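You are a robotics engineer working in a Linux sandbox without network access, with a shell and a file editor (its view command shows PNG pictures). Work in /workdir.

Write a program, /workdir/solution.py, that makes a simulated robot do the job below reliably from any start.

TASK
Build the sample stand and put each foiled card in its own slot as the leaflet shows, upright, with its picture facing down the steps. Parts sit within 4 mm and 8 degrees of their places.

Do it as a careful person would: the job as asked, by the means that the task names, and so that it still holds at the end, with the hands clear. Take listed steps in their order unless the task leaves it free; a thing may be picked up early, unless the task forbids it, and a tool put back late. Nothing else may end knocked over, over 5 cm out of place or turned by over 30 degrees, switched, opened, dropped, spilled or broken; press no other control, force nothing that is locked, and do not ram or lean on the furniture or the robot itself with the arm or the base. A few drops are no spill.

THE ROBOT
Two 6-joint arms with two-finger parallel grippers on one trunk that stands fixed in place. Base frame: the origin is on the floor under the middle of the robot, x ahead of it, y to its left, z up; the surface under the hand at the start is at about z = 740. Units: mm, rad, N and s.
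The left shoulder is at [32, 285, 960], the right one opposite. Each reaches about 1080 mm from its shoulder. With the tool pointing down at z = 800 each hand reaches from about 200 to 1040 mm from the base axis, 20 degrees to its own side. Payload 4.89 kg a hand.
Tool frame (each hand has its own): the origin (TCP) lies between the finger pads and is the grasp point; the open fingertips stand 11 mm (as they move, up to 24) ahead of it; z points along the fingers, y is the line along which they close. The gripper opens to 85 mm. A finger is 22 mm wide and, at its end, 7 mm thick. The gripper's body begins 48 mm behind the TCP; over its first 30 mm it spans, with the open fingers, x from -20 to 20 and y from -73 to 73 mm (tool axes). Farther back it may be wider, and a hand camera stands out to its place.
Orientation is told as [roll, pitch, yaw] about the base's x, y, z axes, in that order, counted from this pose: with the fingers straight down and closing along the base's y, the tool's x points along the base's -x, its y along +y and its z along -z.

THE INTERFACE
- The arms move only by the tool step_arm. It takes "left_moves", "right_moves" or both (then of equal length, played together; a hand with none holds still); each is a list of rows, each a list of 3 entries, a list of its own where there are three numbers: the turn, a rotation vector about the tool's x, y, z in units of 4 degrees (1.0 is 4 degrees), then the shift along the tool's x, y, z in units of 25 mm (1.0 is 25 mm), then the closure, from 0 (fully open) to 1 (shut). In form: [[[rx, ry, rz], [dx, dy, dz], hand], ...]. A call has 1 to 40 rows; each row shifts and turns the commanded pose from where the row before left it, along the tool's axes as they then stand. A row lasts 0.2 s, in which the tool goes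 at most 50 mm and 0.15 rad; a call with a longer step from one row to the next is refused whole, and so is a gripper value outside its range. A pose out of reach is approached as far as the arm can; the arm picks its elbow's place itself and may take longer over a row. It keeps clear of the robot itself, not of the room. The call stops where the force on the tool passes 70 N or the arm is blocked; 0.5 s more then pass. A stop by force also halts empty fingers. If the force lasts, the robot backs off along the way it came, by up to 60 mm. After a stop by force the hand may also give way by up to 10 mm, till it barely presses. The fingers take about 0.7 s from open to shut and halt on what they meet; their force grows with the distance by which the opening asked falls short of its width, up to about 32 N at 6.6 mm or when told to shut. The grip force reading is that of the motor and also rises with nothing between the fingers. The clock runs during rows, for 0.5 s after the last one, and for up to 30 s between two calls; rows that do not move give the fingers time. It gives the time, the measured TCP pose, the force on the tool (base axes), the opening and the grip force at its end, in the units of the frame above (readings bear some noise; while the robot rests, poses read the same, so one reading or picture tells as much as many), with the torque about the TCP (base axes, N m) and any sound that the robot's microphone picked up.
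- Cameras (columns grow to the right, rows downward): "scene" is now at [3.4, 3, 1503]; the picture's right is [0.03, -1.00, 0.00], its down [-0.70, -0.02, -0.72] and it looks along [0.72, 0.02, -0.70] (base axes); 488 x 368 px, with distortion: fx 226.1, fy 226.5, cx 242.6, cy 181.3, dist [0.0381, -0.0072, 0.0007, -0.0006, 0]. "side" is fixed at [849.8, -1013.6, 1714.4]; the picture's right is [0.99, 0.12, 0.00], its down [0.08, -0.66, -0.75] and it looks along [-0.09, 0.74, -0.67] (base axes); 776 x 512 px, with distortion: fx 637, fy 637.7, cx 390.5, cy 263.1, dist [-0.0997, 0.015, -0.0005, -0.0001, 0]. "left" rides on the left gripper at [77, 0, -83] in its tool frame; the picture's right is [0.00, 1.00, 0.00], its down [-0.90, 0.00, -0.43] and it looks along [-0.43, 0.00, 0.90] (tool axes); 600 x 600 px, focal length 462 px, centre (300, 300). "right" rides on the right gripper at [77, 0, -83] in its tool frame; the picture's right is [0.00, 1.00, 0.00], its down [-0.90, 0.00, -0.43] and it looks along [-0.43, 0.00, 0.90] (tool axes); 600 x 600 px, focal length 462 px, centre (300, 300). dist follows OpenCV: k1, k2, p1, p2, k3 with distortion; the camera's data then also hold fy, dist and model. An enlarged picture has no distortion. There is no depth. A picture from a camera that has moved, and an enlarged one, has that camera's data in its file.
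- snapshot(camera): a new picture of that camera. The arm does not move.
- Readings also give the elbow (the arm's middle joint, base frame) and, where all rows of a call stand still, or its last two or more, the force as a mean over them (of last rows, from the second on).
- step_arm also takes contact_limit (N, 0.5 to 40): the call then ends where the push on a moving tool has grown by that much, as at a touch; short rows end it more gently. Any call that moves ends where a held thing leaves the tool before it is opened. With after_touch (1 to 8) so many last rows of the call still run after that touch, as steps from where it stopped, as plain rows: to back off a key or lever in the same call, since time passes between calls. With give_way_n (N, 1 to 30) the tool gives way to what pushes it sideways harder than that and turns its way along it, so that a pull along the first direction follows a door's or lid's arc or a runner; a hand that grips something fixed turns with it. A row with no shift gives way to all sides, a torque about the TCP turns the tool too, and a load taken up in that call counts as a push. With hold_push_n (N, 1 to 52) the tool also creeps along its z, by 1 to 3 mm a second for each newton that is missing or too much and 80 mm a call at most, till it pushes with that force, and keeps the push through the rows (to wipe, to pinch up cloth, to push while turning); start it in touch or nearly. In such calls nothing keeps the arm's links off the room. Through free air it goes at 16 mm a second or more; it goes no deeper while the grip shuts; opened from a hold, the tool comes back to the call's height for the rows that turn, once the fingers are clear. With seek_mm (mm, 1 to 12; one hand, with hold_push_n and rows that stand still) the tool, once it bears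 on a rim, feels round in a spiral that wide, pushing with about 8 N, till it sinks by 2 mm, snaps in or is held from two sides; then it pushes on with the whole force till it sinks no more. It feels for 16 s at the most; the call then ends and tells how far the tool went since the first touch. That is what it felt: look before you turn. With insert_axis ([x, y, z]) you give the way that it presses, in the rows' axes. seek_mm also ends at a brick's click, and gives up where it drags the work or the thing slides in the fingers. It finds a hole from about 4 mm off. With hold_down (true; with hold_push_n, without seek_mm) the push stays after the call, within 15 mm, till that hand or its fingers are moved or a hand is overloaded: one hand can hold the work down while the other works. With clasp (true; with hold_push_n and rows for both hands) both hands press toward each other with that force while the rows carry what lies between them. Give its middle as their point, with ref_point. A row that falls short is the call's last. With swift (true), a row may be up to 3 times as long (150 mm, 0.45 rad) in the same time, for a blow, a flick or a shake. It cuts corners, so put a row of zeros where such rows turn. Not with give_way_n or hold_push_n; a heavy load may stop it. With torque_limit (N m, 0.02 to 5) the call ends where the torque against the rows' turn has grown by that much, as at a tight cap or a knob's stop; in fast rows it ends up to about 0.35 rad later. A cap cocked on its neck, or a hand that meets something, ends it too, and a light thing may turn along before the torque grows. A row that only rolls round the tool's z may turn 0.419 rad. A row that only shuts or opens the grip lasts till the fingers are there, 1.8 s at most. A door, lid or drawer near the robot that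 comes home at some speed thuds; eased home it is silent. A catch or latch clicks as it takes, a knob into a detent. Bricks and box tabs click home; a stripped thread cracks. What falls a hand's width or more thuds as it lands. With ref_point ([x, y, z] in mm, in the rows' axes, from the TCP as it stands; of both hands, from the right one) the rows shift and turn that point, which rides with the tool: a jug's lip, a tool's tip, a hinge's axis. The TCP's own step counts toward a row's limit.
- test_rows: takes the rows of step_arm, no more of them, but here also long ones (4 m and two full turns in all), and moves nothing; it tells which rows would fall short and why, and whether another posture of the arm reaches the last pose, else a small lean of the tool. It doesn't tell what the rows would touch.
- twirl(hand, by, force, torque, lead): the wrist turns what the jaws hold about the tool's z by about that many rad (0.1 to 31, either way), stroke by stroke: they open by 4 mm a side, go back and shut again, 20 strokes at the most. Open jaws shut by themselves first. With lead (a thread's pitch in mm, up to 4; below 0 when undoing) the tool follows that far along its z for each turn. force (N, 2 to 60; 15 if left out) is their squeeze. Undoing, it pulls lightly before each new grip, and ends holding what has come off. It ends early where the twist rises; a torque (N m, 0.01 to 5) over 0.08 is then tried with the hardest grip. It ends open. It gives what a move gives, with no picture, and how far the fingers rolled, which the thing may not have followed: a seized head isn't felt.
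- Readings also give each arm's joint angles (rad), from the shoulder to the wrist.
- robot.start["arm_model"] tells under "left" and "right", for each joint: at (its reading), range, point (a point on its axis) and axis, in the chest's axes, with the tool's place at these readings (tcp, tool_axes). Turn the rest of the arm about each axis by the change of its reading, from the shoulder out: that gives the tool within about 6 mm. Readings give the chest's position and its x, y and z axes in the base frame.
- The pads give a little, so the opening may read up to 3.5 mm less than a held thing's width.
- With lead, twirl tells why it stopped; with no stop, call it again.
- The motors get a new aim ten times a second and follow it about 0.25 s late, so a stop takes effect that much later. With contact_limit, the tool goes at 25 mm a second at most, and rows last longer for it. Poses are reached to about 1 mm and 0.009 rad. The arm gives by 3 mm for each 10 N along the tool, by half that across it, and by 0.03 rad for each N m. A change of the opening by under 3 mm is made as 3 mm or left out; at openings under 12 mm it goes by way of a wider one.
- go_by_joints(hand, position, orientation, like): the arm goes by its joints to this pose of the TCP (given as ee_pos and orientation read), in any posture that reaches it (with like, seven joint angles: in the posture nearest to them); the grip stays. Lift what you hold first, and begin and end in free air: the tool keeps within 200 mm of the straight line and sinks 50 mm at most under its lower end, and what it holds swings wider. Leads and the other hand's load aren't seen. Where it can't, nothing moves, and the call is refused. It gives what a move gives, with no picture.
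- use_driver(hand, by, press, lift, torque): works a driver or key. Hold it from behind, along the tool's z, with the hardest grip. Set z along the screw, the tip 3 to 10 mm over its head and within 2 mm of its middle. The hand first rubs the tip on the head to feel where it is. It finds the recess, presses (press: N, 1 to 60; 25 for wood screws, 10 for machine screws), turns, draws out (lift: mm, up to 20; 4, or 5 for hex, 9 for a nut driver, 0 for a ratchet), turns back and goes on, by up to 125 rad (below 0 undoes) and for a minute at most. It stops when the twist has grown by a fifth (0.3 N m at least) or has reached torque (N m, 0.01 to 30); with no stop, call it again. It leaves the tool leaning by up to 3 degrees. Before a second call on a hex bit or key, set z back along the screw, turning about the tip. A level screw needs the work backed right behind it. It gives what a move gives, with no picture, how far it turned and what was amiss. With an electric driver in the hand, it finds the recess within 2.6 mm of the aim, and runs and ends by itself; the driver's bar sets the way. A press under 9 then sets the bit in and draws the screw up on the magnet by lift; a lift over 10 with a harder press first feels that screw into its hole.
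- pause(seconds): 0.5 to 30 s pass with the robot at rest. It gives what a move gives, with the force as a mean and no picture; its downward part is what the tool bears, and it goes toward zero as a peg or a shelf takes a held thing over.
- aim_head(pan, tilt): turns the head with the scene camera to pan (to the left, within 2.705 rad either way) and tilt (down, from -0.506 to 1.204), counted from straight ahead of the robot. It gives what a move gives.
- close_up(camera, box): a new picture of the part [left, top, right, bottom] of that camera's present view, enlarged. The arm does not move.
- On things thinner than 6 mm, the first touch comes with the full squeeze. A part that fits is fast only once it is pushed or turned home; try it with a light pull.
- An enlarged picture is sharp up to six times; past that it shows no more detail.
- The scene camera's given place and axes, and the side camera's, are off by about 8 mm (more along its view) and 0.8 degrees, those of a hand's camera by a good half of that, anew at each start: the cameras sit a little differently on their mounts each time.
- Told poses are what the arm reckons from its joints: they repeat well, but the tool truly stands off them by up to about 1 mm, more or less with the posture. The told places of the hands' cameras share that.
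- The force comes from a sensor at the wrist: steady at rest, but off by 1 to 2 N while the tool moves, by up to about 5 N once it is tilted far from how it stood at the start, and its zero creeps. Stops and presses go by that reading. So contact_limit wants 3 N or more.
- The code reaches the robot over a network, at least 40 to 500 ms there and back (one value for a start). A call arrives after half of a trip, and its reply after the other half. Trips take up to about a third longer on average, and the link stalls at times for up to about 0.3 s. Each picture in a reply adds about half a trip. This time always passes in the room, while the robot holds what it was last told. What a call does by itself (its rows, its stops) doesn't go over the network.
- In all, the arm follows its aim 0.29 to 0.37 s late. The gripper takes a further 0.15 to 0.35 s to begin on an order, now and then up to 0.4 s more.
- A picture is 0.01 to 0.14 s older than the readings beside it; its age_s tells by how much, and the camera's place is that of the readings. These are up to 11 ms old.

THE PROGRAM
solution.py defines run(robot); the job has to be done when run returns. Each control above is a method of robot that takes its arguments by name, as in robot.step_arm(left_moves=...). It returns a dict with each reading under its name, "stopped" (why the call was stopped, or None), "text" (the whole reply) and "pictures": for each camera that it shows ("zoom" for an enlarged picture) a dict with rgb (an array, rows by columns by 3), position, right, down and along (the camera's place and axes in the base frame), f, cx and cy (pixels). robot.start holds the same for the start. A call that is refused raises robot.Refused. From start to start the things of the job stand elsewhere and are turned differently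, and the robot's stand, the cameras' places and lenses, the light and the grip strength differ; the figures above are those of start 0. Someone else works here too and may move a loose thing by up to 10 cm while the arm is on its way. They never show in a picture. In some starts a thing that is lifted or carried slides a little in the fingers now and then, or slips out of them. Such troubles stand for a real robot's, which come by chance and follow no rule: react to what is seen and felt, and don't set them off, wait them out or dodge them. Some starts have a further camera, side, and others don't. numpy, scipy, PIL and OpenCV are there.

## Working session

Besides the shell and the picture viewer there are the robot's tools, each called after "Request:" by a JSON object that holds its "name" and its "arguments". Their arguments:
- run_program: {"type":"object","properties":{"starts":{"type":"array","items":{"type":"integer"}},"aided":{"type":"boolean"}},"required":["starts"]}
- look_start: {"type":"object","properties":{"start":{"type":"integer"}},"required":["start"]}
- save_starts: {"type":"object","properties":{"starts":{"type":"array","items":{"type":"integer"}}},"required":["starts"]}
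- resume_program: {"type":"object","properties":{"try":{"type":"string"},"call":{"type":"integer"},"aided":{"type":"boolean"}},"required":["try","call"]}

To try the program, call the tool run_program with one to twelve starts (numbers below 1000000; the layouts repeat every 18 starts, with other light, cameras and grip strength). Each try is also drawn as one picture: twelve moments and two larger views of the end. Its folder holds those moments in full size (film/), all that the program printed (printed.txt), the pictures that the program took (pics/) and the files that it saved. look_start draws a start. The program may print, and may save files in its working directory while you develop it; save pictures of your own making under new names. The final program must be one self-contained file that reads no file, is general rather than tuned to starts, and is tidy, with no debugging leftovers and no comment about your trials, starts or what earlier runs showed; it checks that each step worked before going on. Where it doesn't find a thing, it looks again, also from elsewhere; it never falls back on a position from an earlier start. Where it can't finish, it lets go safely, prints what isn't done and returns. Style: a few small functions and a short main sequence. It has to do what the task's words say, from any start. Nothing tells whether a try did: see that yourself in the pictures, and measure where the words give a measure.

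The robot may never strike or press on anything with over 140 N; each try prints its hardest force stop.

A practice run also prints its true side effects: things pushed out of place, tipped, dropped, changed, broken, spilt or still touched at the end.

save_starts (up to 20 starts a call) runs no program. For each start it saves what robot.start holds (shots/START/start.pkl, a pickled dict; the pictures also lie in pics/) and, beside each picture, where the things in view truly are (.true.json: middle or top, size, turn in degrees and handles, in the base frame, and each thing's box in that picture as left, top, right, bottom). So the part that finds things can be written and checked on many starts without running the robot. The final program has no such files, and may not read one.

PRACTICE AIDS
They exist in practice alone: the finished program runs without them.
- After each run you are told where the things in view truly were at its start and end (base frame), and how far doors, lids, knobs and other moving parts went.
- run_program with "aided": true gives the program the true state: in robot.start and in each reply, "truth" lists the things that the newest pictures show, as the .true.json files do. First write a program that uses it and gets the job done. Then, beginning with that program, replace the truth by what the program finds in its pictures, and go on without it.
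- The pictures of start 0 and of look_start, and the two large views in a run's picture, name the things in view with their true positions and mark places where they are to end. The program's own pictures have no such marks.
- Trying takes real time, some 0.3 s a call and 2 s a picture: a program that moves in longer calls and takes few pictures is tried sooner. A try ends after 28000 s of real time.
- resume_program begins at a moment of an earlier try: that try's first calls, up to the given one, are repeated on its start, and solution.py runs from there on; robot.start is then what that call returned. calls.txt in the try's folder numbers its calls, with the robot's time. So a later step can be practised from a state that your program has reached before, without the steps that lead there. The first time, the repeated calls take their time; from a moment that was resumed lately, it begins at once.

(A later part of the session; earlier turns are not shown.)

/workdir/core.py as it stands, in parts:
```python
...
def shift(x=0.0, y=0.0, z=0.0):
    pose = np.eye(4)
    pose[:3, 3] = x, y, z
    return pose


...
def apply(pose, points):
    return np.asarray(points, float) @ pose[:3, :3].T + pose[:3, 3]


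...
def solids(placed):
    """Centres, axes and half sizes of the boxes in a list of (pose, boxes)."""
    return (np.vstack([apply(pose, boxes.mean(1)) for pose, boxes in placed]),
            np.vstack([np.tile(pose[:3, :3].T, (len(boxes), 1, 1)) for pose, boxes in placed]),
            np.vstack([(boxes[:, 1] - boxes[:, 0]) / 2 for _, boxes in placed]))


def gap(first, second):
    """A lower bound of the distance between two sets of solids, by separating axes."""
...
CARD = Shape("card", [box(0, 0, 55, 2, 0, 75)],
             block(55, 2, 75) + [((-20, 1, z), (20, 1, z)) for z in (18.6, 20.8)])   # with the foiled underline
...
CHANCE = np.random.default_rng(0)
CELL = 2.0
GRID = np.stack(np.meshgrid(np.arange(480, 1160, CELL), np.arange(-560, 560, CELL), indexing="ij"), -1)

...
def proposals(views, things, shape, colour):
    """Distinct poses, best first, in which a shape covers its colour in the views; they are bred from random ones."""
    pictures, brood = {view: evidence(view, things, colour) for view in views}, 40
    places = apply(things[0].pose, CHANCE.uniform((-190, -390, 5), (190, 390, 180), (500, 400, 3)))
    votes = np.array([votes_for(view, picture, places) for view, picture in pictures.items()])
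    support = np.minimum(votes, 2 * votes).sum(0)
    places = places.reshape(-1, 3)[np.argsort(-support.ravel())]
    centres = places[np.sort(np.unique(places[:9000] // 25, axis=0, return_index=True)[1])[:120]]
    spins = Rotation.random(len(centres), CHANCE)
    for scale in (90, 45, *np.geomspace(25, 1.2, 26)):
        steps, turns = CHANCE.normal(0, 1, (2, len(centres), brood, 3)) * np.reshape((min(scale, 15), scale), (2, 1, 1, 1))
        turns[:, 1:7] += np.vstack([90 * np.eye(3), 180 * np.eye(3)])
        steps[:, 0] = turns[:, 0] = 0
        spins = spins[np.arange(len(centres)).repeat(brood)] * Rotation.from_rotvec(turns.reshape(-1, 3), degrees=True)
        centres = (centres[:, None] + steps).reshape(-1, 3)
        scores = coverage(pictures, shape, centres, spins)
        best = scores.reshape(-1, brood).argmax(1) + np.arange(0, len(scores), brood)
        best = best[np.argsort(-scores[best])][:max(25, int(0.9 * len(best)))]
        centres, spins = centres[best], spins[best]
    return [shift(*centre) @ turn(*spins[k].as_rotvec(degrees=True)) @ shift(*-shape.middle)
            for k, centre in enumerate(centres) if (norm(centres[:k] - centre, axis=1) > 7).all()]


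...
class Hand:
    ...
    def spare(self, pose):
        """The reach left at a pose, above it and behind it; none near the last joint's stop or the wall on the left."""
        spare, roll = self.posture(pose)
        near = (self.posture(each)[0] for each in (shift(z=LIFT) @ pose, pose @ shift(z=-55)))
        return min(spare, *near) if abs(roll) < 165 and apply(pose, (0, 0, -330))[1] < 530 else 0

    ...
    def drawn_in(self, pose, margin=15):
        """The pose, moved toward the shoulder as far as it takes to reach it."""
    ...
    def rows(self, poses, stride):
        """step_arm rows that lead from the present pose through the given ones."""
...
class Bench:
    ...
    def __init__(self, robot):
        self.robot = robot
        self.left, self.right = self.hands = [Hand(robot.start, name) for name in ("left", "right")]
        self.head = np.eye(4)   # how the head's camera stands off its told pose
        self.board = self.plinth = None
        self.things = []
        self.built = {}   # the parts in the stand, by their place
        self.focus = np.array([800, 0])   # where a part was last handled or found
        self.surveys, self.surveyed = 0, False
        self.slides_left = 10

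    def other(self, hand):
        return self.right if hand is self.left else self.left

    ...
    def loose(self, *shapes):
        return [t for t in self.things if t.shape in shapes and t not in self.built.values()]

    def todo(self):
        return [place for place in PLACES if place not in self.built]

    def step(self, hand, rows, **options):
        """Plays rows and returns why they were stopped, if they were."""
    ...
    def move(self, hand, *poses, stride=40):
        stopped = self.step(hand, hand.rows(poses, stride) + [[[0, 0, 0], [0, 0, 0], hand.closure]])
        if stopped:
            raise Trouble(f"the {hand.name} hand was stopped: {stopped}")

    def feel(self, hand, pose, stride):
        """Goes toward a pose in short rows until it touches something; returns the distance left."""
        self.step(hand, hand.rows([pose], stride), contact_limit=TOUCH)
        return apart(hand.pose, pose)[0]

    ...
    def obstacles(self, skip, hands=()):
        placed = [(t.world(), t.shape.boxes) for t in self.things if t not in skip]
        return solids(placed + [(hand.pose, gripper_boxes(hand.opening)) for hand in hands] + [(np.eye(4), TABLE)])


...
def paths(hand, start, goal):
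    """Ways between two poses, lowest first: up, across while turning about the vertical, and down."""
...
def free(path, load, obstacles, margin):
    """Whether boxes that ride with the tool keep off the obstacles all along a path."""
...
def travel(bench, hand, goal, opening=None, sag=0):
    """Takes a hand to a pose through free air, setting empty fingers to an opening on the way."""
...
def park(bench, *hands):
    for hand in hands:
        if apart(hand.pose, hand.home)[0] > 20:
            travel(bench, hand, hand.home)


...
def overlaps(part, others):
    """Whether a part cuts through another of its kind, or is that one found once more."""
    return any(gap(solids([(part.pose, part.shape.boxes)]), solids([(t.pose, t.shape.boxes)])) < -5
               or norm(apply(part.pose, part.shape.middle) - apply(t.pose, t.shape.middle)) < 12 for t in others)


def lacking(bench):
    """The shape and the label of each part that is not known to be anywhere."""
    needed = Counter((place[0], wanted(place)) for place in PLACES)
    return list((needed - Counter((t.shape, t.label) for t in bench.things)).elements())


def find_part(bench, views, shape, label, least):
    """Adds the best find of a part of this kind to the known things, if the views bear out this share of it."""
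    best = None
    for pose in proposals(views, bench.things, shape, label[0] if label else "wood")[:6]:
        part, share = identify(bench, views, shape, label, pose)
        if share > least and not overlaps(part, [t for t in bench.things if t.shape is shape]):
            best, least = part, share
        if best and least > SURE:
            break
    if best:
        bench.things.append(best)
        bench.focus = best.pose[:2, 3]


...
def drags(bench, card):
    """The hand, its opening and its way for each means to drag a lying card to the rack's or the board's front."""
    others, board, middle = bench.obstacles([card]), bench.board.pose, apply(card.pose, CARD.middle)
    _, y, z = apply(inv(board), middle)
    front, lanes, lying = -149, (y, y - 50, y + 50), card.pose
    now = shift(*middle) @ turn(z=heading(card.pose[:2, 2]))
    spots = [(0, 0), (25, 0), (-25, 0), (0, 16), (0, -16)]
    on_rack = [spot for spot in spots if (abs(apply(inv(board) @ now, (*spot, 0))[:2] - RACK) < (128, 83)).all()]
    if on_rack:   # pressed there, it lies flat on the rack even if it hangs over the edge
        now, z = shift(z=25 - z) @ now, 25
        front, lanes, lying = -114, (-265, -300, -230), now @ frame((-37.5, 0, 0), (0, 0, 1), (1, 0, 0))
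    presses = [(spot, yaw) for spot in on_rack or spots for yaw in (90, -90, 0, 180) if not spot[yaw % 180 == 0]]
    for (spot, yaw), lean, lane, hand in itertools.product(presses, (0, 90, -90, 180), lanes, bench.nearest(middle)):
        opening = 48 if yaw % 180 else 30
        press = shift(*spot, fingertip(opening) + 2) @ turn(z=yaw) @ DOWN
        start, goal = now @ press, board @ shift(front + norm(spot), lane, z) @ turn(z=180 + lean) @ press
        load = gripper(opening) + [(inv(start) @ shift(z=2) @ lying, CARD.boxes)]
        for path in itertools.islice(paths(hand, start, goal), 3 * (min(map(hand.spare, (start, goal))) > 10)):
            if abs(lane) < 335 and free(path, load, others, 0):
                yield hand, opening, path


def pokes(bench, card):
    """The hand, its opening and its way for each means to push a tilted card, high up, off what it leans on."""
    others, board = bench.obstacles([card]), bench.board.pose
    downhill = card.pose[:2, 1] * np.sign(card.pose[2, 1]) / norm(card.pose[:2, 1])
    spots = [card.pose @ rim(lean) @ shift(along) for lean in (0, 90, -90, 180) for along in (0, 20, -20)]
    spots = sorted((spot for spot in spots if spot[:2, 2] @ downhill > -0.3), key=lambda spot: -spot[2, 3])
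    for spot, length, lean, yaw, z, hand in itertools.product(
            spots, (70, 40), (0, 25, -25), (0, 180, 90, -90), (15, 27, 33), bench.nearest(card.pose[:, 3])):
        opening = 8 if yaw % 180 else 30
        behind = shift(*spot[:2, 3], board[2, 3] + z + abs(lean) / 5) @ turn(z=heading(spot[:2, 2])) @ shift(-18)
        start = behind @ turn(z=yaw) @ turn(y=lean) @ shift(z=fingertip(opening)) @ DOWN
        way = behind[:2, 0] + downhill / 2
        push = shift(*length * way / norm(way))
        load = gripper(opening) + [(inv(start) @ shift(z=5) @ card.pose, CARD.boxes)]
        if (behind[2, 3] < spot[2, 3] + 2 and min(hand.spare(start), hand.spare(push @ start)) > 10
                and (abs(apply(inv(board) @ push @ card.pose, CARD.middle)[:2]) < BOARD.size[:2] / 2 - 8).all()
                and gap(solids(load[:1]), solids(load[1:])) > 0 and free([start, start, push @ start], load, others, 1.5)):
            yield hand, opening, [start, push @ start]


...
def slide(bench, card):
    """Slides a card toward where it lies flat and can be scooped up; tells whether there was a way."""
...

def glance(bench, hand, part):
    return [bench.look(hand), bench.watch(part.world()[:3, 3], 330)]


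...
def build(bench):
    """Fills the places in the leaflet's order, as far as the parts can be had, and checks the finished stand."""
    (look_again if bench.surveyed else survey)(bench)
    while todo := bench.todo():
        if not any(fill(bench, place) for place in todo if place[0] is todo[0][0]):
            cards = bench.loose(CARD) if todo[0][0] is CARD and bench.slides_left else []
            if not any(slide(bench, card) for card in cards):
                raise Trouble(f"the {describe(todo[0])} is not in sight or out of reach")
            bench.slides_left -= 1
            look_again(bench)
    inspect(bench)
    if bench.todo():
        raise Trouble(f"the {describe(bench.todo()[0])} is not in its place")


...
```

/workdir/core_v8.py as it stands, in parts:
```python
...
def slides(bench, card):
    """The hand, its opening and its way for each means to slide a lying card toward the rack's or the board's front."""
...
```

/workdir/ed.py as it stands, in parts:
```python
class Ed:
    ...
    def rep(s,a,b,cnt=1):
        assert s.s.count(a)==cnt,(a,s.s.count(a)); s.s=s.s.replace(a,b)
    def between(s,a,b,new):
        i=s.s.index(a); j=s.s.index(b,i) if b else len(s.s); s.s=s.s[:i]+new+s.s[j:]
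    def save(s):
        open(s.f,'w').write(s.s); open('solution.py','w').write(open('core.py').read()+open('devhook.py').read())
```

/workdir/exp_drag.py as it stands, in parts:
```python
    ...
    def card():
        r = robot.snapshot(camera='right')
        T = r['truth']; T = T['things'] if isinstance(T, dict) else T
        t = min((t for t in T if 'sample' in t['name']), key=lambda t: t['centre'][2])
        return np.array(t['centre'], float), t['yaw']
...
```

```bash
cd /workdir && cat devhook.py exp_sweep.py ed.py && cat resumehook.py mkstate.py topts.py
```

```text
# ================= development harness (not part of the final program) =================
import pickle as _pickle, time as _time, traceback as _tb
np.set_printoptions(precision=2, suppress=True, linewidth=170)
class _Rec:
    def __init__(s, robot):
        s._r = robot; s.start = robot.start; s.Refused = robot.Refused; s.log = [('start', {}, s._strip(robot.start))]
    def _strip(s, r):
        r = dict(r)
        if 'pictures' in r:
            r['pictures'] = {c: {**p, 'rgb': cv2.imencode('.png', np.ascontiguousarray(p['rgb']), [cv2.IMWRITE_PNG_COMPRESSION, 1])[1]} for c, p in r['pictures'].items()}
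        return r
    def __getattr__(s, name):
        f = getattr(s._r, name)
        def call(**k):
            r = f(**k); s.log.append((name, k, s._strip(r)))
            if r.get('stopped'): print('   #%d STOP' % (len(s.log) - 1), r['stopped'].replace('the force on the tool changed by as much as was asked', 'touch').split('; the commanded')[0])
            for line in r['text'].splitlines():
                if any(w in line.lower() for w in ('sound', 'heard', 'thud', 'click', 'seek', 'felt')): print('   #%d' % (len(s.log) - 1), line)
            return r
        return call
def _p(pose):
    return '%s %s' % (pose[:3, 3], Rotation.from_matrix(pose[:3, :3]).as_euler('xyz', degrees=True))
_fit = fit; _cur = [None]; _FITHOOK = [None]
_quiet = [0]
_search = search
def search(views, things, loose, *a, **k):
    thing = next(iter(loose)); before = thing.pose; _quiet[0] += 1
    try: out = _search(views, things, loose, *a, **k)
    finally: _quiet[0] -= 1
    d = inv(before @ thing.pivot) @ thing.pose @ thing.pivot
    print('   #%d search(%d views) %s%s %.2f d=%s' % (len(_cur[0].log) - 1 if _cur[0] else -1, len(views), thing.shape.name, '*' if thing.holder else '', out, ' '.join('%.2f' % v for v in np.r_[d[:3, 3], spin_of(d)])))
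    if _FITHOOK[0]: _FITHOOK[0](views, things, {thing: None}, (), {thing: out})
    return out
_seated = seated
def seated(bench, place, part):
    middle = shift(z=part.shape.size[2] / 2); out = _seated(bench, place, part); d = apart(part.pose @ middle, seat(bench, place) @ middle)
    if d[0] < 20: print('   SEATED', describe(place), out, '%.2f mm %.2f deg' % d, (part.pose @ middle)[:3, 3])
    return out
_turn_to_marks = turn_to_marks
def turn_to_marks(views, part, things):
    before = part.pose; _turn_to_marks(views, part, things)
    if apart(before, part.pose)[1] > 1 and part in things[:-1]: print('   FLIPPED', part.shape.name, part.label, spin_of(inv(before) @ part.pose))
def fit(views, things, loose, anchors=(), *a, **k):
    if _quiet[0]: return _fit(views, things, loose, anchors, *a, **k)
    before = {t: t.pose for t in loose}
    out = _fit(views, things, loose, anchors, *a, **k)
    txt = []
    for t in loose:
        d = inv(before[t] @ t.pivot) @ t.pose @ t.pivot
        txt.append('%s%s %.2f d=%s' % (t.shape.name if t.shape else 'cam', '*' if t.holder else '', out.get(t, 0), ' '.join('%.2f' % v for v in np.r_[d[:3, 3], spin_of(d)])))
    if len(txt) > 5: txt = txt[:1] + [' '.join('%.2f' % v for v in out.values())]
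    print('   #%d fit(%d views)' % (len(_cur[0].log) - 1 if _cur[0] else -1, len(views)), ' | '.join(txt))
    if _FITHOOK[0]: _FITHOOK[0](views, things, loose, anchors, out)
    return out
_survey = survey
def survey(bench):
    _survey(bench)
    if isinstance(bench.robot, _Rec): cv2.imwrite('leaflet.png', bench.watch(apply(bench.board.pose, (260, -110, 170)), 330).rgb[..., ::-1].astype(np.uint8))
    else:
        n = len(bench.robot.log)
        if bench.robot.all[n][0] == 'close_up': bench.robot.close_up()
    for h in bench.hands: print('SURVEY mount', h.name, _p(inv(HAND_CAMERA) @ h.mount.pose))
    print('SURVEY head', _p(bench.head))
    for t in bench.things: print('SURVEY', t.shape.name, t.label, _p(t.pose))
_look_again = look_again
def look_again(bench):
    _look_again(bench)
    for t in bench.loose(CHEEK, RAIL, CARD): print('AGAIN', t.shape.name, t.label, apply(t.pose, t.shape.middle), 'normal', t.pose[:3, 1], 'up', t.pose[:3, 2])
    print('AGAIN lacking', [l or s.name for s, l in lacking(bench)], 'built', len(bench.built))
def _h(hold): return 'tips %s dir %s' % (np.round(apply(hold, (0, 0, 24))), hold[:3, 2])
_pick = pick
def pick(bench, part, hand, hold, tool):
    print('PLAN', part.shape.name, part.label, part.pose[:3, 3], hand.name, 'tool z', tool[:3, 2], 'x', tool[:3, 0], _h(hold), 'spare %.0f' % hand.spare(tool))
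    _pick(bench, part, hand, hold, tool)
_scoop = scoop
def scoop(bench, part, hand, hold, tool):
    print('PLAN', part.shape.name, part.label, 'SCOOP', hand.name, 'tool z', tool[:3, 2], 'x', tool[:3, 0], _h(hold), 'spare %.0f' % hand.spare(tool), tool[:3, 3])
    _scoop(bench, part, hand, hold, tool)
_slide = slide
def slide(bench, card):
    a = _p(card.pose @ shift(*CARD.middle)); out = _slide(bench, card); print('SLID', out, a, '->', _p(card.pose @ shift(*CARD.middle)), 'up', card.pose[:3, 2])
    return out
_hand_over = hand_over
def hand_over(bench, part, taker, hold):
    print('HANDOVER from', _h(inv(part.pose)), 'to', taker.name, _h(hold))
    _hand_over(bench, part, taker, hold)
_feel = Bench.feel
def feel(self, hand, pose, *a, **k):
    z0 = hand.pose[:3, 3]; out = _feel(self, hand, pose, *a, **k); r = [l[2] for l in _cur[0].log if l[0] == 'step_arm'][-1]
    print('   #%d feel went %s left %.2f F %s T %s' % (len(_cur[0].log) - 1, hand.pose[:3, 3] - z0, out, r[hand.name + '_contact_force'], r[hand.name + '_torque']), _miss())
    return out
Bench.feel = feel
_grip = Bench.grip
def grip(self, hand, opening):
    _grip(self, hand, opening); r = [l[2] for l in _cur[0].log if l[0] == 'step_arm'][-1]
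    print('   #%d grip %.0f -> %.1f  %.1f N  F %s' % (len(_cur[0].log) - 1, opening, hand.opening, r[hand.name + '_gripper_force'], r[hand.name + '_contact_force']))
Bench.grip = grip
_nudged = nudged
def nudged(hand, part, goal):
    feet = [(x * min(part.shape.size[0] / 2, PEG_SPAN), 0, 0) for x in (-1, 1)]
    _last[:] = hand, part, goal, feet
    return _nudged(hand, part, goal)
_last = []
def _miss():
    if not _last or not _last[1].holder: return ''
    hand, part, goal, feet = _last
    m = apply(inv(goal) @ part.world(), feet) - feet
    return 'miss %.2f | %.2f %.2f' % (m[0, 0], m[0, 1], m[1, 1])
_run = run
def run(robot):
    rec = _cur[0] = _Rec(robot); t0 = _time.process_time()
    try: _run(rec)
    except Exception: print(_tb.format_exc())
    finally:
        print('\n' * 3 + ' ' * 2000 + '\ncpu', round(_time.process_time() - t0, 1), 'calls', len(rec.log))
        _pickle.dump(rec.log, open('log.pkl', 'wb'))

# ---- deliberate drops (practice only)
_DROP = {}
_insert = insert
def insert(bench, hand, part, place):
    if not _DROP:
        s = bench.robot.start; rng = np.random.default_rng(int(abs(s['left_ee_pos'][0] * 13 + s['right_ee_pos'][1] * 7)))
        pool = [p for p in PLACES if p[0] in _KINDS]
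        _DROP.update(rng=rng, places=[pool[i] for i in rng.choice(len(pool), _COUNT, replace=False)])
    if place not in _DROP['places']: return _insert(bench, hand, part, place)
    _DROP['places'].remove(place); rng = _DROP['rng']
    def above(height): return shift(z=DEPTH[part.shape] + height) @ seat(bench, place) @ inv(part.pose)
    back, sag = above(0)[:2, 0], SAG[part.shape]
    goal = hand.drawn_in(shift(*40 * back / norm(back)) @ above(40 + sag / 2), 5)
    load = gripper(hand.opening) + [(part.pose, part.shape.boxes)]
    rows = hand.rows(route(hand, hand.pose, goal, load, bench.obstacles([part], [bench.other(hand)]), sag), 40)
    k = int(rng.integers(2, max(4, min(len(rows) - 1, 11))))
    hand.closure = 1 - max(hand.opening + 6, 13) / 85
    rows = (rows + [[[0, 0, 0], [0, 0, 0], 1]] * 3)[:k + 3]
    for r in rows[k:]: r[2] = hand.closure
    bench.step(hand, rows)
    print('DROP', describe(place), 'row', k, 'at', part.world()[:3, 3] - bench.board.pose[:3, 3], 'call', len(_cur[0].log) - 1)
    bench.grip(hand, 0)
    raise Trouble('practice drop')
_KINDS, _COUNT = (CARD,), 2
class Ed:
    def __init__(s,f='core.py'): s.f=f; s.s=open(f).read()
    def rep(s,a,b,cnt=1):
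        assert s.s.count(a)==cnt,(a,s.s.count(a)); s.s=s.s.replace(a,b)
    def between(s,a,b,new):
        i=s.s.index(a); j=s.s.index(b,i) if b else len(s.s); s.s=s.s[:i]+new+s.s[j:]
    def save(s):
        open(s.f,'w').write(s.s); open('solution.py','w').write(open('core.py').read()+open('devhook.py').read())
_init = Bench.__init__
def _pick_state(start):
    return min(_STATES, key=lambda s: norm(s['at'] - np.r_[start['left_ee_pos'], start['right_ee_pos']]) + 0.1 * abs(s['t'] - start['t']))
def _resume(self, robot):
    _STATE = _pick_state(robot.start); print('RESUMED', _STATE['N'], _STATE['t'], robot.start['t'])
    sc = dict(_STATE['scene']); sc['rgb'] = np.zeros(sc.pop('shape'), np.uint8)
    robot.start = {**robot.start, **_STATE['start'], 'pictures': {'scene': sc}}
    _init(self, robot)
    shapes = {s.name: s for s in (BOARD, PLINTH, CHEEK, RAIL, CARD)}
    for d in _STATE['things']:
        t = Thing(shapes[d['shape']], d['pose'], getattr(self, d['holder']) if d['holder'] else None)
        t.pivot, t.label, t.origin, t.grasped = d['pivot'] if d['pivot'].ndim == 2 else np.eye(4), d['label'], d['origin'], d['grasped']
        self.things.append(t)
    self.board, self.plinth = self.things[:2]
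    self.built = {(shapes[p[0]], *p[1:]): self.things[i] for p, i in _STATE['built'].items()}
    self.head, self.surveyed = _STATE['head'], True
    for h, m, c in zip(self.hands, _STATE['mounts'], _STATE['closures']): h.mount.pose, h.closure = m, c
    h = max(self.hands, key=lambda h: apart(h.pose, h.home)[0]); self.slides_left = 4
    self.focus = h.pose[:2, 3] if apart(h.pose, h.home)[0] > 30 else apply(self.board.pose, (0, -265, 0))[:2]
Bench.__init__ = _resume
"""mkstate.py RUN N [exp file]: solution.py that resumes with the bench state after call N"""
import sys,base64,io,contextlib
from replay import *
def state(run,N):
    d=glob.glob(f'runs/{run}*')[0]
    G=module(open(d+'/solution.py').read());log=load(run)
    off=G['_pick_state'](log[0][2])['N'] if '_STATES' in G else 0
    rb=Replay(log,N-off);G['_cur'][0]=rb;B=[]
    init=G['Bench'].__init__
    def grab(s,r): init(s,r);B.append(s)
    G['Bench'].__init__=grab
    with contextlib.redirect_stdout(io.StringIO()):
        try:G['_run'](rb)
        except End:pass
    b=B[0];assert len(rb.log)-1==N-off,len(rb.log)
    T=lambda t:dict(shape=t.shape.name,pose=t.pose,holder=t.holder.name if t.holder else None,pivot=t.pivot,label=t.label,origin=t.origin,grasped=t.grasped)
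    st=rb.start;sc={k:v for k,v in st['pictures']['scene'].items() if k!='rgb'};sc['shape']=st['pictures']['scene']['rgb'].shape
    return dict(N=N,t=[l[2]['t'] for l in rb.log if 't' in l[2]][-1],at=np.r_[b.left.pose[:3,3],b.right.pose[:3,3]],things=[T(t) for t in b.things],built={(p[0].name,*p[1:]):b.things.index(t) for p,t in b.built.items()},head=b.head,
        mounts=[h.mount.pose for h in b.hands],closures=[h.closure for h in b.hands],scene=sc,start={k:st[k] for k in('arm_model','chest position')})
def cached(run,N):
    import os
    f=f'states/{run}_{N}.pkl';os.makedirs('states',exist_ok=True)
    if not os.path.exists(f): pickle.dump(state(run,int(N)),open(f,'wb'))
    return pickle.load(open(f,'rb'))
if __name__=='__main__':
    S=[cached(*a.split(':')) for a in sys.argv[1:] if ':' in a]
    for s in S: print(s['N'],'t',s['t'],'built',len(s['built']),'held',[t['shape'] for t in s['things'] if t['holder']])
    src=open('core.py').read()+open('devhook.py').read()+'\n_STATES = _pickle.loads(%r)\n'%pickle.dumps(S)+open('resumehook.py').read()
    for a in sys.argv[1:]:
        if a.endswith('.py'): src+=open(a).read()
    open('solution.py','w').write(src)
import sys
from tstate import *
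for name in sys.argv[1:]:
    b=bench_of(name)
    for c in b.loose(CARD):
        if abs(c.pose[2,2])>0.9: continue
        print(name,c.label,apply(c.pose,CARD.middle).round(1),'normal',c.pose[:3,1].round(2),'up',c.pose[:3,2].round(2),'plinth',b.plinth.pose[:3,3].round(),'built',len(b.built))
        for f in (scoops,pokes,drags):
            t0=time.time();o=list(itertools.islice(f(b,c),2))
            print(' ',f.__name__,'%.0fs'%(time.time()-t0),[(w[0].name,w[1],apply(w[2][0],(0,0,23)).round(),w[2][0][:3,1].round(1),apply(w[2][-1],(0,0,23)).round()) if f is not scoops else w[0].name for w in o])
```

```bash
cd /workdir && cat exp_drag.py | head -70; cat tagain.py tstate.py dropsum.py; ls; ls states 2>/dev/null
```

```text
def run(robot):
    np.set_printoptions(precision=1, suppress=True)
    robot.start.update({'arm_model': {h: {'point': [[32, 285 * s, 0]]} for h, s in (('left', 1), ('right', -1))}, 'chest position': [0, 0, 960]})
    b = Bench(robot); h = b.right
    def card():
        r = robot.snapshot(camera='right')
        T = r['truth']; T = T['things'] if isinstance(T, dict) else T
        t = min((t for t in T if 'sample' in t['name']), key=lambda t: t['centre'][2])
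        return np.array(t['centre'], float), t['yaw']
    def up(z=60): b.move(h, shift(z=z) @ h.pose, stride=10)
    b.move(h, shift(h.pose[0, 3], h.pose[1, 3], 1000) @ DOWN, shift(780, -240, 1000) @ DOWN)
    def stroke(name, force=5, stride=6, opening=30, yaw=0, roll=0, lean=0, dist=30, limit=12, hold=True, way=(-1, 0), edge=0, deeper=0, spin=0, side=0):
        c, a = card(); way = np.array(way, float)
        if c[0] < 800: way = -way
        way = np.array([way[0], (-240 + side - c[1]) / dist])
        tip = fingertip(opening)
        off = opening / 2 * np.sign(roll) if roll else 0   # the lower fingertip goes over the middle
        def tool(z, d=0):
            base = shift(*(c[:2] + (d - edge) * way), z) @ turn(z=yaw) @ turn(y=lean) @ turn(x=roll)
            return base @ shift(0, off + (7 * np.sign(roll) if roll else 0), tip) @ DOWN
        h.closure = 1 - opening / 85
        b.move(h, tool(830), stride=30); b.move(h, tool(785 + abs(lean) / 5), stride=10)
        b.feel(h, tool(755), 1); z = h.pose[2, 3]
        if deeper: b.move(h, shift(z=-deeper) @ h.pose)
        opt = {'hold_push_n': force} if hold else {}
        if limit: opt['contact_limit'] = limit
        if hold: b.step(h, h.rows([h.pose] * 4, 6), hold_push_n=force)
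        p0 = h.pose[:3, 3]
        rows = h.rows([shift(*dist * way) @ h.pose @ turn(z=-spin)], stride)
        r = robot.step_arm(right_moves=rows[:40], **opt); h.read(r); went = h.pose[:3, 3] - p0
        up(); b.move(h, shift(c[0] - 40, c[1], 930) @ DOWN)
        c2, a2 = card()
        print('%-22s from %s way %s went %s card %s turn %.0f F %s %s' % (name, c, way, went, c2 - c, a2 - a, r['right_contact_force'], (r['stopped'] or '')[:30]))
    for name, k in TESTS: stroke(name, **k)
TESTS = [(str(f), dict(force=f, dist=120, limit=l, **k)) for f, l, k in [(15, 25, dict(side=43)), (15, 25, dict(side=43)), (20, 25, dict(side=43)), (20, 25, dict(side=43)), (25, 30, dict(side=43)), (25, 30, dict(side=43)),
  (20, 25, dict(side=43, opening=48, yaw=90)), (20, 25, dict(side=43, opening=48, yaw=90)), (20, 25, dict(spin=45)), (20, 25, dict(spin=45)), (20, 25, dict(spin=-90, side=-60)), (20, 0, dict(side=-43, stride=12)), (20, 0, dict(side=-43, stride=12)), (20, 25, dict(side=-43, stride=3.1))]]
"""tagain.py RUN N: replays a run's own program up to the look_again ending at call N, but with the present finders"""
import sys,io,contextlib,re
from replay import *
run,N=sys.argv[1],int(sys.argv[2])
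src=open(glob.glob(f'runs/{run}*/solution.py')[0]).read()
G=module(src);rb=Replay(load(run),N);G['_cur'][0]=rb
class Got(BaseException):pass
f0=G['find_lacking'];box=[]
def fl(bench,views):
    if len(rb.log)-1>=N: box[:]=bench,views;raise Got
    f0(bench,views)
G['find_lacking']=fl
with contextlib.redirect_stdout(io.StringIO()):
    try:G['_run'](rb)
    except Got:pass
bench,views=box
core=open('core.py').read()
for m in re.finditer(r'^def (\w+)\(.*?(?=^\S)',core,re.S|re.M):
    if m.group(1) in('fit','overlaps','find_slotted','find_part','find_lacking','label_cards','likeness','identify'): exec(m.group(0),G)
G['_search'].__globals__
with contextlib.redirect_stdout(io.StringIO()):G['find_lacking'](bench,views)
print([t.label for t in bench.loose(G['CARD'])])
f1=G['fit']
def fit(*a,**k):
    o=f1(*a,**k);print([round(float(v),2) for v in o.values()]);return o
G['fit']=fit
G['find_slotted'](bench,views,0.6)
for t in bench.loose(G['CARD']):print(t.label,G['apply'](t.pose,t.shape.middle),t.pose[:3,1])
print(G['lacking'](bench),f1(views,bench.things,{}))
"""plans the rest of the job from cached states, without the robot"""
import tplan2 as T
from tplan2 import *
def bench_of(name):
    S=pickle.load(open(f'states/{name}.pkl','rb'))
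    class R: start={**S['start'],**{h+k:v for h,s in(('left',1),('right',-1)) for k,v in(('_ee_pos',[560,430*s,1030]),('_orientation',[0,0,0]),('_gripper_width',85))}}
    b=Bench(R)
    for d in S['things']:
        t=Thing(SH[d['shape']],d['pose']);t.label=d['label'];b.things.append(t)
    b.board,b.plinth=b.things[:2];b.built={(SH[p[0]],*p[1:]):b.things[i] for p,i in S['built'].items()};b.surveyed=True
    return b
if __name__=='__main__':
  for name in sys.argv[1:]:
    b=bench_of(name);out.clear();t0=time.time()
    try:
      rest(b)
    except Trouble as t: out.append('TROUBLE '+str(t))
    print(name,' '.join(out),'%.0fs'%(time.time()-t0),flush=True)
import sys,re,glob,numpy as np
for pat in sys.argv[1:]:
  for d in sorted(glob.glob(f'runs/{pat}*')):
    L=open(d+'/printed.txt').read().splitlines();print('==',d[5:]);last={};B=np.zeros(3)
    for l in L:
        if l.startswith('SURVEY board'): B=np.array(re.search(r'\[(.*?)\]',l)[1].split(),float)
        m=re.match(r'AGAIN (\w+) (.*?) \[(.*?)\] normal \[(.*?)\] up \[(.*?)\]',l)
        if m:
            p,n,u=(np.array(m[i].split(),float) for i in (3,4,5));p=p-B
            if m[1]=='card' and u[2]>0.98 and n[0]<-0.98 and abs(p[2]-50)<4: continue
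            if m[1]!='card' and u[2]>0.99 and p[2]<(25 if m[1]=='rail' else 62): continue
            key=m[2] if m[1]=='card' else m[1]
            if key in last and np.linalg.norm(last[key]-p)<3: continue
            last[key]=p;print('   seen',re.sub(r"[(')]",'',key),p.round().astype(int),'n',n.round(1),'up',u.round(1))
        elif l.startswith('DROP'): print('  ',l[:100])
        elif l.startswith('AGAIN lacking') and '[]' not in l: print('   ',l[6:])
        elif l.startswith('SLID True'): print('   slid')
        elif 'SCOOP' in l: print('   scoop')
        elif l.startswith('HANDOVER'): print('   handover')
        elif l.startswith('Setback') and 'practice' not in l: print('   !!',l[9:110])
        elif 'Traceback' in l or 'Not done' in l or 'is built' in l or 'not clear' in l: print('  ',l[:110])
brief.py
core.py
core_v1.py
core_v10.py
core_v2.py
core_v3.py
core_v4.py
core_v5.py
core_v6_mid.py
core_v7.py
core_v8.py
core_v9.py
devhook.py
dl.py
drops
dropsum.py
e1.py
e2.py
e3.py
e4.py
e5.py
e6.py
e7.py
e8.py
ed.py
exp_drag.py
exp_drop.py
exp_hand.py
exp_slide.py
exp_snap.py
exp_sweep.py
exp_two.py
extract.py
faces
found
geo.py
geo2.py
geo3.py
hb.py
held
held_old
kin.py
lib0.py
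mkdrops.py
mkfaces.py
mkstate.py
mont.py
o1.txt
o2.txt
offline1.py
pics
replay.py
resumehook.py
runs
shots
show.py
slips.py
sol_008.py
solution.py
start0
states
summ.py
t1.py
t2.py
t3.py
t4.py
t5.py
t6.py
t7.py
tagain.py
tcal.py
tdbg.py
tdrop.py
tev.py
tface.py
tface2.py
th1.py
th2.py
th3.py
th4.py
th5.py
thand.py
thand2.py
tins.py
tlist.py
topts.py
tplan.py
tplan2.py
track.py
tshare.py
tslide.py
tslip.py
tstate.py
tstray.py
tsurv.py
tsurv2.py
ttone.py
tund.py
012_start2018_272.pkl
012_start2019_204.pkl
012_start2019_25.pkl
012_start2019_26.pkl
012_start2020_71.pkl
012_start2021_141.pkl
012_start2021_73.pkl
012_start2022_240.pkl
012_start2023_25.pkl
012_start2023_26.pkl
013_start2021_167.pkl
014_start2019_212.pkl
015_start2022_266.pkl
016_start2018_298.pkl
017_start2019_34.pkl
018_start2021_99.pkl
024_start3017_524.pkl
024_start3020_443.pkl
024_start3020_445.pkl
026_start3017_614.pkl
037_start4007_372.pkl
```

```bash
cd /workdir && cat > /tmp/e1.py <<'EOF'
from ed import Ed
e=Ed()
e.rep("        self.slides_left = 10\n","        self.slides = []   # the places from which a card was slid\n")
e.rep('''    """The hand, its opening and its way for each means to drag a lying card to the rack's or the board's front."""''',
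      '''    """The hand, opening, way and push for each means to drag a lying card to the rack's or the board's front."""''')
e.rep('''        for path in itertools.islice(paths(hand, start, goal), 3 * (min(map(hand.spare, (start, goal))) > 10)):
            if abs(lane) < 335 and free(path, load, others, 0):
                yield hand, opening, path
''','''        if abs(lane) < 335 and min(hand.spare(start), hand.spare(goal)) > 10:
            lowest = list(itertools.islice(paths(hand, start, goal), 3))
            for path in lowest[::-1]:   # sideways first, lest its edge run square into a slot
                if free(path, load, others, 0):
                    yield hand, opening, path, 18
''')
e.rep('''    """The hand, its opening and its way for each means to push a tilted card, high up, off what it leans on."""''',
      '''    """The hand, opening, way and push for each means to poke a tilted card, high up, off what it leans on."""''')
e.rep("            yield hand, opening, [start, push @ start]\n","            yield hand, opening, [start, push @ start], 4\n")
e.between("def slide(bench, card):","def glance(",'''def slide(bench, card):
    """Slides a card toward where it lies flat and can be scooped up; tells whether there was a way."""
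    tilt, middle = np.degrees(np.arccos(abs(card.pose[2, 1]))), apply(card.pose, CARD.middle)
    ways = itertools.chain(pokes(bench, card) if tilt > 6 else (), drags(bench, card) if tilt < 45 else ())
    in_vain = sum(norm(middle - earlier) < 8 for earlier in bench.slides)
    ways = list(itertools.islice(ways, 1 + 12 * in_vain))   # another way for a card that did not budge
    if not ways or in_vain > 3:
        return False
    hand, opening, path, push = ways[-1]
    bench.slides.append(middle)
    park(bench, bench.other(hand))
    travel(bench, hand, hand.drawn_in(shift(z=65) @ path[0], 5), opening)
    bench.feel(hand, shift(z=6) @ path[0], 4)
    press = {"hold_push_n": push} if bench.feel(hand, shift(z=-10) @ path[0], 1) > 1.5 else {}
    path = [shift(z=hand.pose[2, 3] - path[0][2, 3]) @ pose for pose in path]
    bench.step(hand, hand.rows([hand.pose] * 4 + path, 6), contact_limit=push + 9, **press)
    card.pose = hand.pose @ inv(path[0]) @ card.pose
    bench.focus = card.pose[:2, 3]
    bench.move(hand, hand.drawn_in(shift(z=65) @ hand.pose, 5), stride=6)
    return True


''')
e.rep('''            cards = bench.loose(CARD) if todo[0][0] is CARD and bench.slides_left else []
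''','''            cards = bench.loose(CARD) if todo[0][0] is CARD and len(bench.slides) < 24 else []
''')
e.rep("            bench.slides_left -= 1\n","")
e.rep('''def lacking(bench):''','''def rests(bench, part):
    """Whether a part is at the board and touches something there."""
    middle = apply(inv(bench.board.pose) @ part.pose, part.shape.middle)
    return (abs(middle[:2]) < SURROUNDS).all() and gap(solids([(part.pose, part.shape.boxes)]), bench.obstacles([])) < 6


def lacking(bench):''')
e.rep("        if share > least and not overlaps(part, [t for t in bench.things if t.shape is shape]):",
      "        if share > least and rests(bench, part) and not overlaps(part, [t for t in bench.things if t.shape is shape]):")
e.rep("CHANCE.uniform((-190, -390, 5), (190, 390, 180), (500, 400, 3))","CHANCE.uniform((*-SURROUNDS, 5), (*SURROUNDS, 180), (500, 400, 3))")
e.rep("CELL = 2.0\n","SURROUNDS = np.array([190, 390])   # how far from the board's middle parts are looked for\nCELL = 2.0\n")
e.save()
EOF
python3 /tmp/e1.py && sed -i 's/; self.slides_left = 4//' resumehook.py && grep -n "slides_left" *.py | grep -v core_v; python3 dropsum.py 039_ | uniq -c | head -150
```

```text
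exp_slide.py:7:        if bench.slides_left and slide(bench, card):
exp_slide.py:8:            bench.slides_left -= 1; look_again(bench)
      1 == 039_start4012
      1    DROP blue star card of step 1 row 8 at [-34.93 -61.2  124.3 ] call 166
      1    seen blue, star [-10 -31  59] n [-1.   0.   0.3] up [0. 1. 0.]
      1    DROP black star card of step 2 row 9 at [  6.29 -51.61 151.44] call 218
      1    seen black, star [  31 -106  115] n [-0.5  0.   0.9] up [ 0.9 -0.   0.5]
      1    slid
      1    seen black, star [   4 -121   99] n [-0.2  0.   1. ] up [ 1.  -0.1  0.2]
      1    slid
      1    seen blue, star [ -7 -31  58] n [-1.  -0.   0.3] up [-0.  1.  0.]
      1    seen black, star [  17 -143   39] n [ 0.  -0.9  0.4] up [ 1.  0. -0.]
      2    !! the blue star card of step 1 is not in sight or out of reach.
      1    seen blue, flower [  7 -84 121] n [-1. -0. -0.] up [-0.  0.  1.]
      1    !! the blue star card of step 1 is not in sight or out of reach.
      1    seen blue, star [-10 -30  59] n [-1.   0.   0.3] up [ 0.  1. -0.]
      1    !! the blue star card of step 1 is not in sight or out of reach.
      1    Not done: blue star card of step 1, black star card of step 2
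      1 == 039_start4013
      1    !! the rail is not where it was.
      1    !! the left hand was stopped: stopped in row 6 (left hand): the held thing left the tool; the commanded 
      1    !! the black wreath card of step 1 does not show the right side.
      1    seen black, wreath [-34 -86  94] n [-1.  0. -0.] up [-0.  0.  1.]
      1    DROP black star card of step 2 row 5 at [   4.18 -166.92  151.18] call 300
      1    seen black, star [ 243 -354   54] n [ 0.9 -0.2 -0.3] up [-0.2 -1.   0. ]
      1    DROP blue flower card of step 2 row 7 at [  -3.79 -147.64  150.48] call 352
      1    seen blue, flower [ -11 -161   56] n [-0.9 -0.3  0.4] up [0.2 0.5 0.8]
      4    !! the black star card of step 2 is not in sight or out of reach.
      1    Not done: black star card of step 2
      1 == 039_start4014
      1    !! the rail is not where it was.
      1    DROP black wreath card of step 1 row 6 at [ -34.47 -124.51  124.63] call 234
      1    seen black, wreath [-123 -120   14] n [ 0. -0. -1.] up [-1.  0. -0.]
      1    DROP blue wreath card of step 3 row 4 at [  40.5  -221.88  176.47] call 354
      1    seen blue, wreath [  64 -223   26] n [-0. -0.  1.] up [ 1. -0.  0.]
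      1    slid
      1    seen black, wreath [-135 -120   14] n [ 0. -0. -1.] up [-1.  0. -0.]
      1    scoop
      3    handover
      1    slid
      1    seen blue, wreath [  30 -246   26] n [-0. -0.  1.] up [ 0.8 -0.5  0. ]
      1    slid
      1    seen blue, wreath [ -70 -307   26] n [-0.  0.  1.] up [-0.2 -1.   0. ]
      1    slid
      1    seen blue, wreath [ -80 -300   26] n [-0.  0.  1.] up [-0.4 -0.9  0. ]
      1    slid
      1    seen blue, wreath [-109 -277   27] n [0. 0. 1.] up [-0.9 -0.4  0. ]
      1    scoop
      2    handover
      1    The stand is built and all nine cards are in their slots.
      1 == 039_start4015
      1    !! the rail is not in the grip.
      1    DROP cream wreath card of step 2 row 2 at [  49.27 -222.05  151.06] call 269
      1    seen cream, wreath [  62 -222   27] n [-0.  0. -1.] up [-1. -0.  0.]
      1    DROP blue wreath card of step 3 row 9 at [  54.64 -109.32  176.6 ] call 321
      1    seen blue, wreath [  54 -196   55] n [-1.  0. -0.] up [-0. -1.  0.]
      1    handover
      1    slid
      1    seen cream, wreath [  47 -223   28] n [-0.  0. -1.] up [-1. -0.  0.]
      1    slid
      1    seen cream, wreath [  36 -223   28] n [-0.  0. -1.] up [-1. -0.  0.]
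      5    slid
      1    seen cream, wreath [ -38 -249   28] n [-0.  0. -1.] up [-1. -0.  0.]
      1    slid
      1    seen cream, wreath [ -65 -255   28] n [-0. -0. -1.] up [-1. -0.  0.]
      1    slid
      1    seen cream, wreath [ -91 -262   27] n [ 0.  0. -1.] up [-1.  0. -0.]
      1    slid
      1    seen cream, wreath [ -99 -264   27] n [ 0.  0. -1.] up [-1.  0. -0.]
      1    scoop
      2    handover
      1    The stand is built and all nine cards are in their slots.
      1 == 039_start4016
      1    !! the right hand was stopped: stopped in row 4 (right hand): the held thing left the tool; the commande
      1    DROP black flower card of step 3 row 9 at [  55.29 -107.04  175.5 ] call 335
      1    seen black, flower [  87 -201   26] n [ 0. -0.  1.] up [-0. -1. -0.]
      1    DROP cream star card of step 3 row 7 at [  52.42 -151.7   177.03] call 365
      1    seen cream, star [  10 -215   27] n [-0.  0. -1.] up [-1. -0.  0.]
      1    slid
      1    seen black, flower [  87 -205   26] n [ 0. -0.  1.] up [-0.1 -1.  -0. ]
      1    slid
      1    seen black, flower [  90 -219   26] n [ 0. -0.  1.] up [-0.2 -1.  -0. ]
      1    slid
      1    seen cream, star [ -61 -251   28] n [-0.  0. -1.] up [-1.  0.  0.]
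      1    slid
      1    seen cream, star [ -87 -258   27] n [-0.  0. -1.] up [-1.  0.  0.]
      1    slid
      1    seen cream, star [ -99 -262   27] n [ 0.  0. -1.] up [-1.  0. -0.]
      1    slid
      1    seen cream, star [-105 -264   27] n [ 0.  0. -1.] up [-1.  0. -0.]
      1    scoop
      2    handover
      1    slid
      1    seen black, flower [  38 -233   26] n [ 0. -0.  1.] up [-0.5 -0.9 -0. ]
      1    slid
      1    seen black, flower [ -40 -263   26] n [ 0. -0.  1.] up [-0.7 -0.7 -0. ]
      1    slid
      1    seen black, flower [ -84 -270   26] n [-0. -0.  1.] up [-0.9 -0.4 -0. ]
      1    slid
      1    seen black, flower [-101 -268   26] n [-0. -0.  1.] up [-1.  -0.2 -0. ]
      4    !! the black flower card of step 3 is not in sight or out of reach.
      1    Not done: black flower card of step 3
      1 == 039_start4017
      1    !! the left hand was stopped: stopped in row 6 (left hand): the held thing left the tool; the commanded 
      1    DROP black flower card of step 3 row 5 at [  53.95 -198.4   175.47] call 347
      1    seen black, flower [  53 -222   26] n [0. 0. 1.] up [ 1. -0. -0.]
      1    DROP cream star card of step 3 row 2 at [  49.99 -283.85  176.75] call 377
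      1    seen cream, star [  11 -309   28] n [-0. -0. -1.] up [-1. -0.  0.]
      1    slid
      1    seen black, flower [-118 -308   26] n [ 0. -0.  1.] up [-0.3 -1.  -0. ]
      1    seen cream, star [  10 -318   28] n [-0. -0. -1.] up [-1.  -0.2  0. ]
      1    scoop
      1    handover
      1    slid
      1    seen cream, star [ -62 -281   28] n [-0.  0. -1.] up [-1. -0.  0.]
      1    slid
      1    seen cream, star [ -78 -275   28] n [-0.  0. -1.] up [-1. -0.  0.]
      1    slid
      1    seen cream, star [ -92 -270   28] n [ 0.  0. -1.] up [-1. -0. -0.]
      1    slid
      1    seen cream, star [ -99 -268   27] n [ 0.  0. -1.] up [-1.  0. -0.]
      1    scoop
      1    The stand is built and all nine cards are in their slots.
      1 == 039_start4018
      1    !! the right hand was stopped: stopped in row 5 (right hand): the held thing left the tool; the commande
      1    seen blue, star [  77 -222   50] n [-0.7  0.   0.7] up [0.7 0.  0.7]
      1     lacking [('cream', 'wreath')] built 6
      1    DROP blue flower card of step 2 row 10 at [  10.55 -125.69  149.79] call 240
      1    seen blue, flower [ -86 -169   24] n [-0.   0.2  1. ] up [-0.7  0.7 -0.2]
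      1     lacking [('cream', 'wreath')] built 8
      1    DROP blue wreath card of step 3 row 7 at [ 28.74 -56.   175.57] call 270
      1    seen blue, wreath [  19 -106  132] n [-1.  0.  0.] up [0. 0. 1.]
      1     lacking [('cream', 'wreath')] built 8
      1    slid
      1    seen blue, star [  76 -231   50] n [-0.7  0.   0.7] up [0.7 0.  0.7]
      1     lacking [('cream', 'wreath')] built 11
      1    slid
      1    seen blue, star [  75 -220   52] n [-0.7 -0.   0.7] up [0.7 0.  0.7]
      1     lacking [('cream', 'wreath')] built 11
      1    slid
      1    seen blue, star [  76 -213   50] n [-0.7 -0.   0.7] up [0.7 0.  0.7]
      1     lacking [('cream', 'wreath')] built 11
      1    slid
      1    seen blue, star [  67 -221   56] n [-0.9  0.   0.5] up [0.5 0.  0.9]
      1    seen cream, wreath [ 100 -222   48] n [ 1. -0. -0.] up [0. 0. 1.]
      1    handover
      1    !! the cream wreath card of step 2 does not show the right side.
      1    seen cream, wreath [ 10 -21 121] n [ 1.  0. -0.] up [0. 0. 1.]
      1    seen blue, star [  86 -221   26] n [-0. -0.  1.] up [1. 0. 0.]
      1    slid
      1    seen blue, flower [ -68 -235   26] n [ 0. -0.  1.] up [-0.1  1.   0. ]
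      1    slid
```

```bash
cd /workdir && cat slips.py; grep -l "left the tool" runs/*/printed.txt | wc -l; for f in $(grep -l "left the tool" runs/*/printed.txt); do echo "== $f"; grep -n -B12 "STOP.*left the tool" $f | grep -E "PLAN|STOP.*left the" | cut -c1-150 | tail -4; done 2>/dev/null | head -120
```

```text
import sys,glob,pickle,numpy as np
for run in sys.argv[1:]:
    for d in sorted(glob.glob(f'runs/{run}*')):
        try: log=pickle.load(open(d+'/log.pkl','rb'))
        except Exception: continue
        for i,(n,k,r) in enumerate(log):
            if r.get('stopped') and 'left the tool' in r['stopped']:
                h='left' if 'left_moves' in k else 'right'
                j=i
                while j>0 and not (log[j][0]=='step_arm' and h+'_moves' in log[j][1] and log[j][1][h+'_moves'][-1][2]==1 and not np.any([row[1] for row in log[j][1][h+'_moves']])): j-=1
                g=log[j][2]
                nxt=next((l for l in log[i+1:] if l[0]=='step_arm'),None)
                print(d[5:],i,r['stopped'][11:18],'of',len(k[h+'_moves']),'calls since grip',i-j,'dt %.1f'%(r['t']-g['t']),'w0',g[h+'_gripper_width'],'w',r[h+'_gripper_width'],'F',r[h+'_gripper_force'],'moved',np.round(np.subtract(r[h+'_ee_pos'],g[h+'_ee_pos'])),'thud' if 'thud' in r['text'] else '')
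15
== runs/008_start5/printed.txt
180-PLAN card ('black', 'wreath') [ 702.35 -247.53  751.87] right tool z [-0.01 -0.   -1.  ] x [ 0.01 -1.    0.  ] hold [-0.    0.   73.82] spare 244 
184:   #245 STOP stopped in row 6 (right hand): the held thing left the tool
== runs/010_start106/printed.txt
124-PLAN rail None [802.63 239.34 752.01] left tool z [ 0.38 -0.   -0.92] x [-0.92  0.   -0.38] hold [ 9.12 -0.   28.84] spare 255 35
128:   #132 STOP stopped in row 6 (left hand): the held thing left the tool
== runs/010_start5/printed.txt
134-PLAN card ('cream', 'flower') [ 752.9  -333.51  751.79] right tool z [-0. -0. -1.] x [-0.01 -1.    0.  ] hold [-0.    0.   73.82] spare 213 70
138:   #142 STOP stopped in row 6 (right hand): the held thing left the tool
233-PLAN card ('cream', 'wreath') [ 902.01 -247.49  751.1 ] right tool z [ 0.  0. -1.] x [ 0. -1. -0.] hold [-0.    0.   73.82] spare 54 56
237:   #256 STOP stopped in row 11 (right hand): the held thing left the tool
== runs/012_start2016/printed.txt
99-PLAN rail None [802.5  240.1  753.71] left tool z [ 0.13  0.   -0.99] x [-0.99  0.   -0.13] hold [ 3.11 -0.   27.93] spare 191 43
103:   #100 STOP stopped in row 6 (left hand): the held thing left the tool
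== runs/012_start2022/printed.txt
256-PLAN card ('blue', 'wreath') [ 802.28 -296.92  750.89] right tool z [-0.01  0.26 -0.97] x [ 0.   -0.97 -0.26] hold [-6.16  0.   44.59] spare 171 4
260:   #290 STOP stopped in row 13 (right hand): the held thing left the tool
== runs/012_start2025/printed.txt
41-PLAN cheek None [720.18 305.15 752.42] left tool z [ 0.38  0.01 -0.92] x [-0.92 -0.   -0.38] hold [ 0.82  0.   50.  ] spare 339 44
45:   #33 STOP stopped in row 5 (left hand): the held thing left the tool
152-PLAN rail None [802.9  239.83 751.3 ] left tool z [ 0.38  0.01 -0.93] x [-0.93  0.   -0.38] hold [ 9.12 -0.   28.84] spare 252 39
156:   #152 STOP stopped in row 7 (left hand): the held thing left the tool
== runs/024_start3017/printed.txt
219-PLAN card ('blue', 'star') [ 852.35 -197.13  751.98] right tool z [-0.01  0.   -1.  ] x [ 0. -1. -0.] tips [ 0.  0. 19.] dir [ 0.  0. -1.] spare 9
223:   #260 STOP stopped in row 11 (right hand): the held thing left the tool
== runs/024_start3020/printed.txt
171-PLAN rail None [747.4   79.77 752.3 ] right tool z [ 0. -0. -1.] x [-0.06  1.   -0.  ] tips [0. 0. 3.] dir [ 0.  0. -1.] spare 71
175:   #77 STOP stopped in row 6 (right hand): the held thing left the tool
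421-PLAN card ('cream', 'star') [ 904.03 -333.71  751.02] right tool z [ 0.01  0.38 -0.93] x [-0.   -0.93 -0.38] tips [ 0.  0. 23.] dir [ 0.38  0.   -
425:   #385 STOP stopped in row 13 (right hand): the held thing left the tool
== runs/025_start3017/printed.txt
68-PLAN card ('blue', 'star') SCOOP right tool z [ 0.89  0.19 -0.42] x [-0.21  0.98 -0.  ] tips [ 0.  0. 67.] dir [ 0.  0. -1.] spare 425 [ 682.15 -24
75:   #99 STOP stopped in row 5 (right hand): the held thing left the tool
== runs/037_start4001/printed.txt
177-PLAN rail None [803.02 129.76 752.88] right tool z [ 0.26  0.   -0.97] x [-0.97  0.   -0.26] tips [0. 0. 5.] dir [ 0.26  0.   -0.97] spare 51
181:   #114 STOP stopped in row 4 (right hand): the held thing left the tool
== runs/037_start4007/printed.txt
186-PLAN card ('black', 'wreath') [ 702.25 -196.63  752.21] right tool z [-0. -0. -1.] x [-0. -1.  0.] tips [ 0.  0. 19.] dir [ 0.  0. -1.] spare 232
190:   #188 STOP stopped in row 5 (right hand): the held thing left the tool
251-PLAN card ('blue', 'flower') [ 702.3  -282.44  752.12] right tool z [-0.01 -0.   -1.  ] x [-0. -1.  0.] tips [ 0.  0. 19.] dir [ 0.  0. -1.] spare
255:   #261 STOP stopped in row 9 (right hand): the held thing left the tool
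== runs/039_start4013/printed.txt
107-PLAN rail None [741.2  136.59 751.9 ] left tool z [-0. -0. -1.] x [ 0.99  0.13 -0.  ] tips [0. 0. 3.] dir [ 0.  0. -1.] spare 179
111:   #109 STOP stopped in row 6 (left hand): the held thing left the tool
== runs/039_start4016/printed.txt
119-PLAN rail None [853.07 130.87 751.63] right tool z [ 0.61  0.   -0.79] x [-0.79  0.   -0.61] tips [0. 0. 9.] dir [ 0.61  0.   -0.79] spare 72
123:   #122 STOP stopped in row 4 (right hand): the held thing left the tool
== runs/039_start4017/printed.txt
121-PLAN rail None [803.15 241.8  751.66] left tool z [ 0.38  0.   -0.92] x [-0.92  0.   -0.38] tips [-0.  0.  7.] dir [-0.38  0.   -0.92] spare 255
125:   #121 STOP stopped in row 6 (left hand): the held thing left the tool
== runs/039_start4018/printed.txt
156-PLAN card ('blue', 'star') [ 853.26 -146.9   750.86] right tool z [-0.01 -0.   -1.  ] x [ 0. -1.  0.] tips [ 0.  0. 19.] dir [ 0.  0. -1.] spare 7
160:   #166 STOP stopped in row 5 (right hand): the held thing left the tool
```

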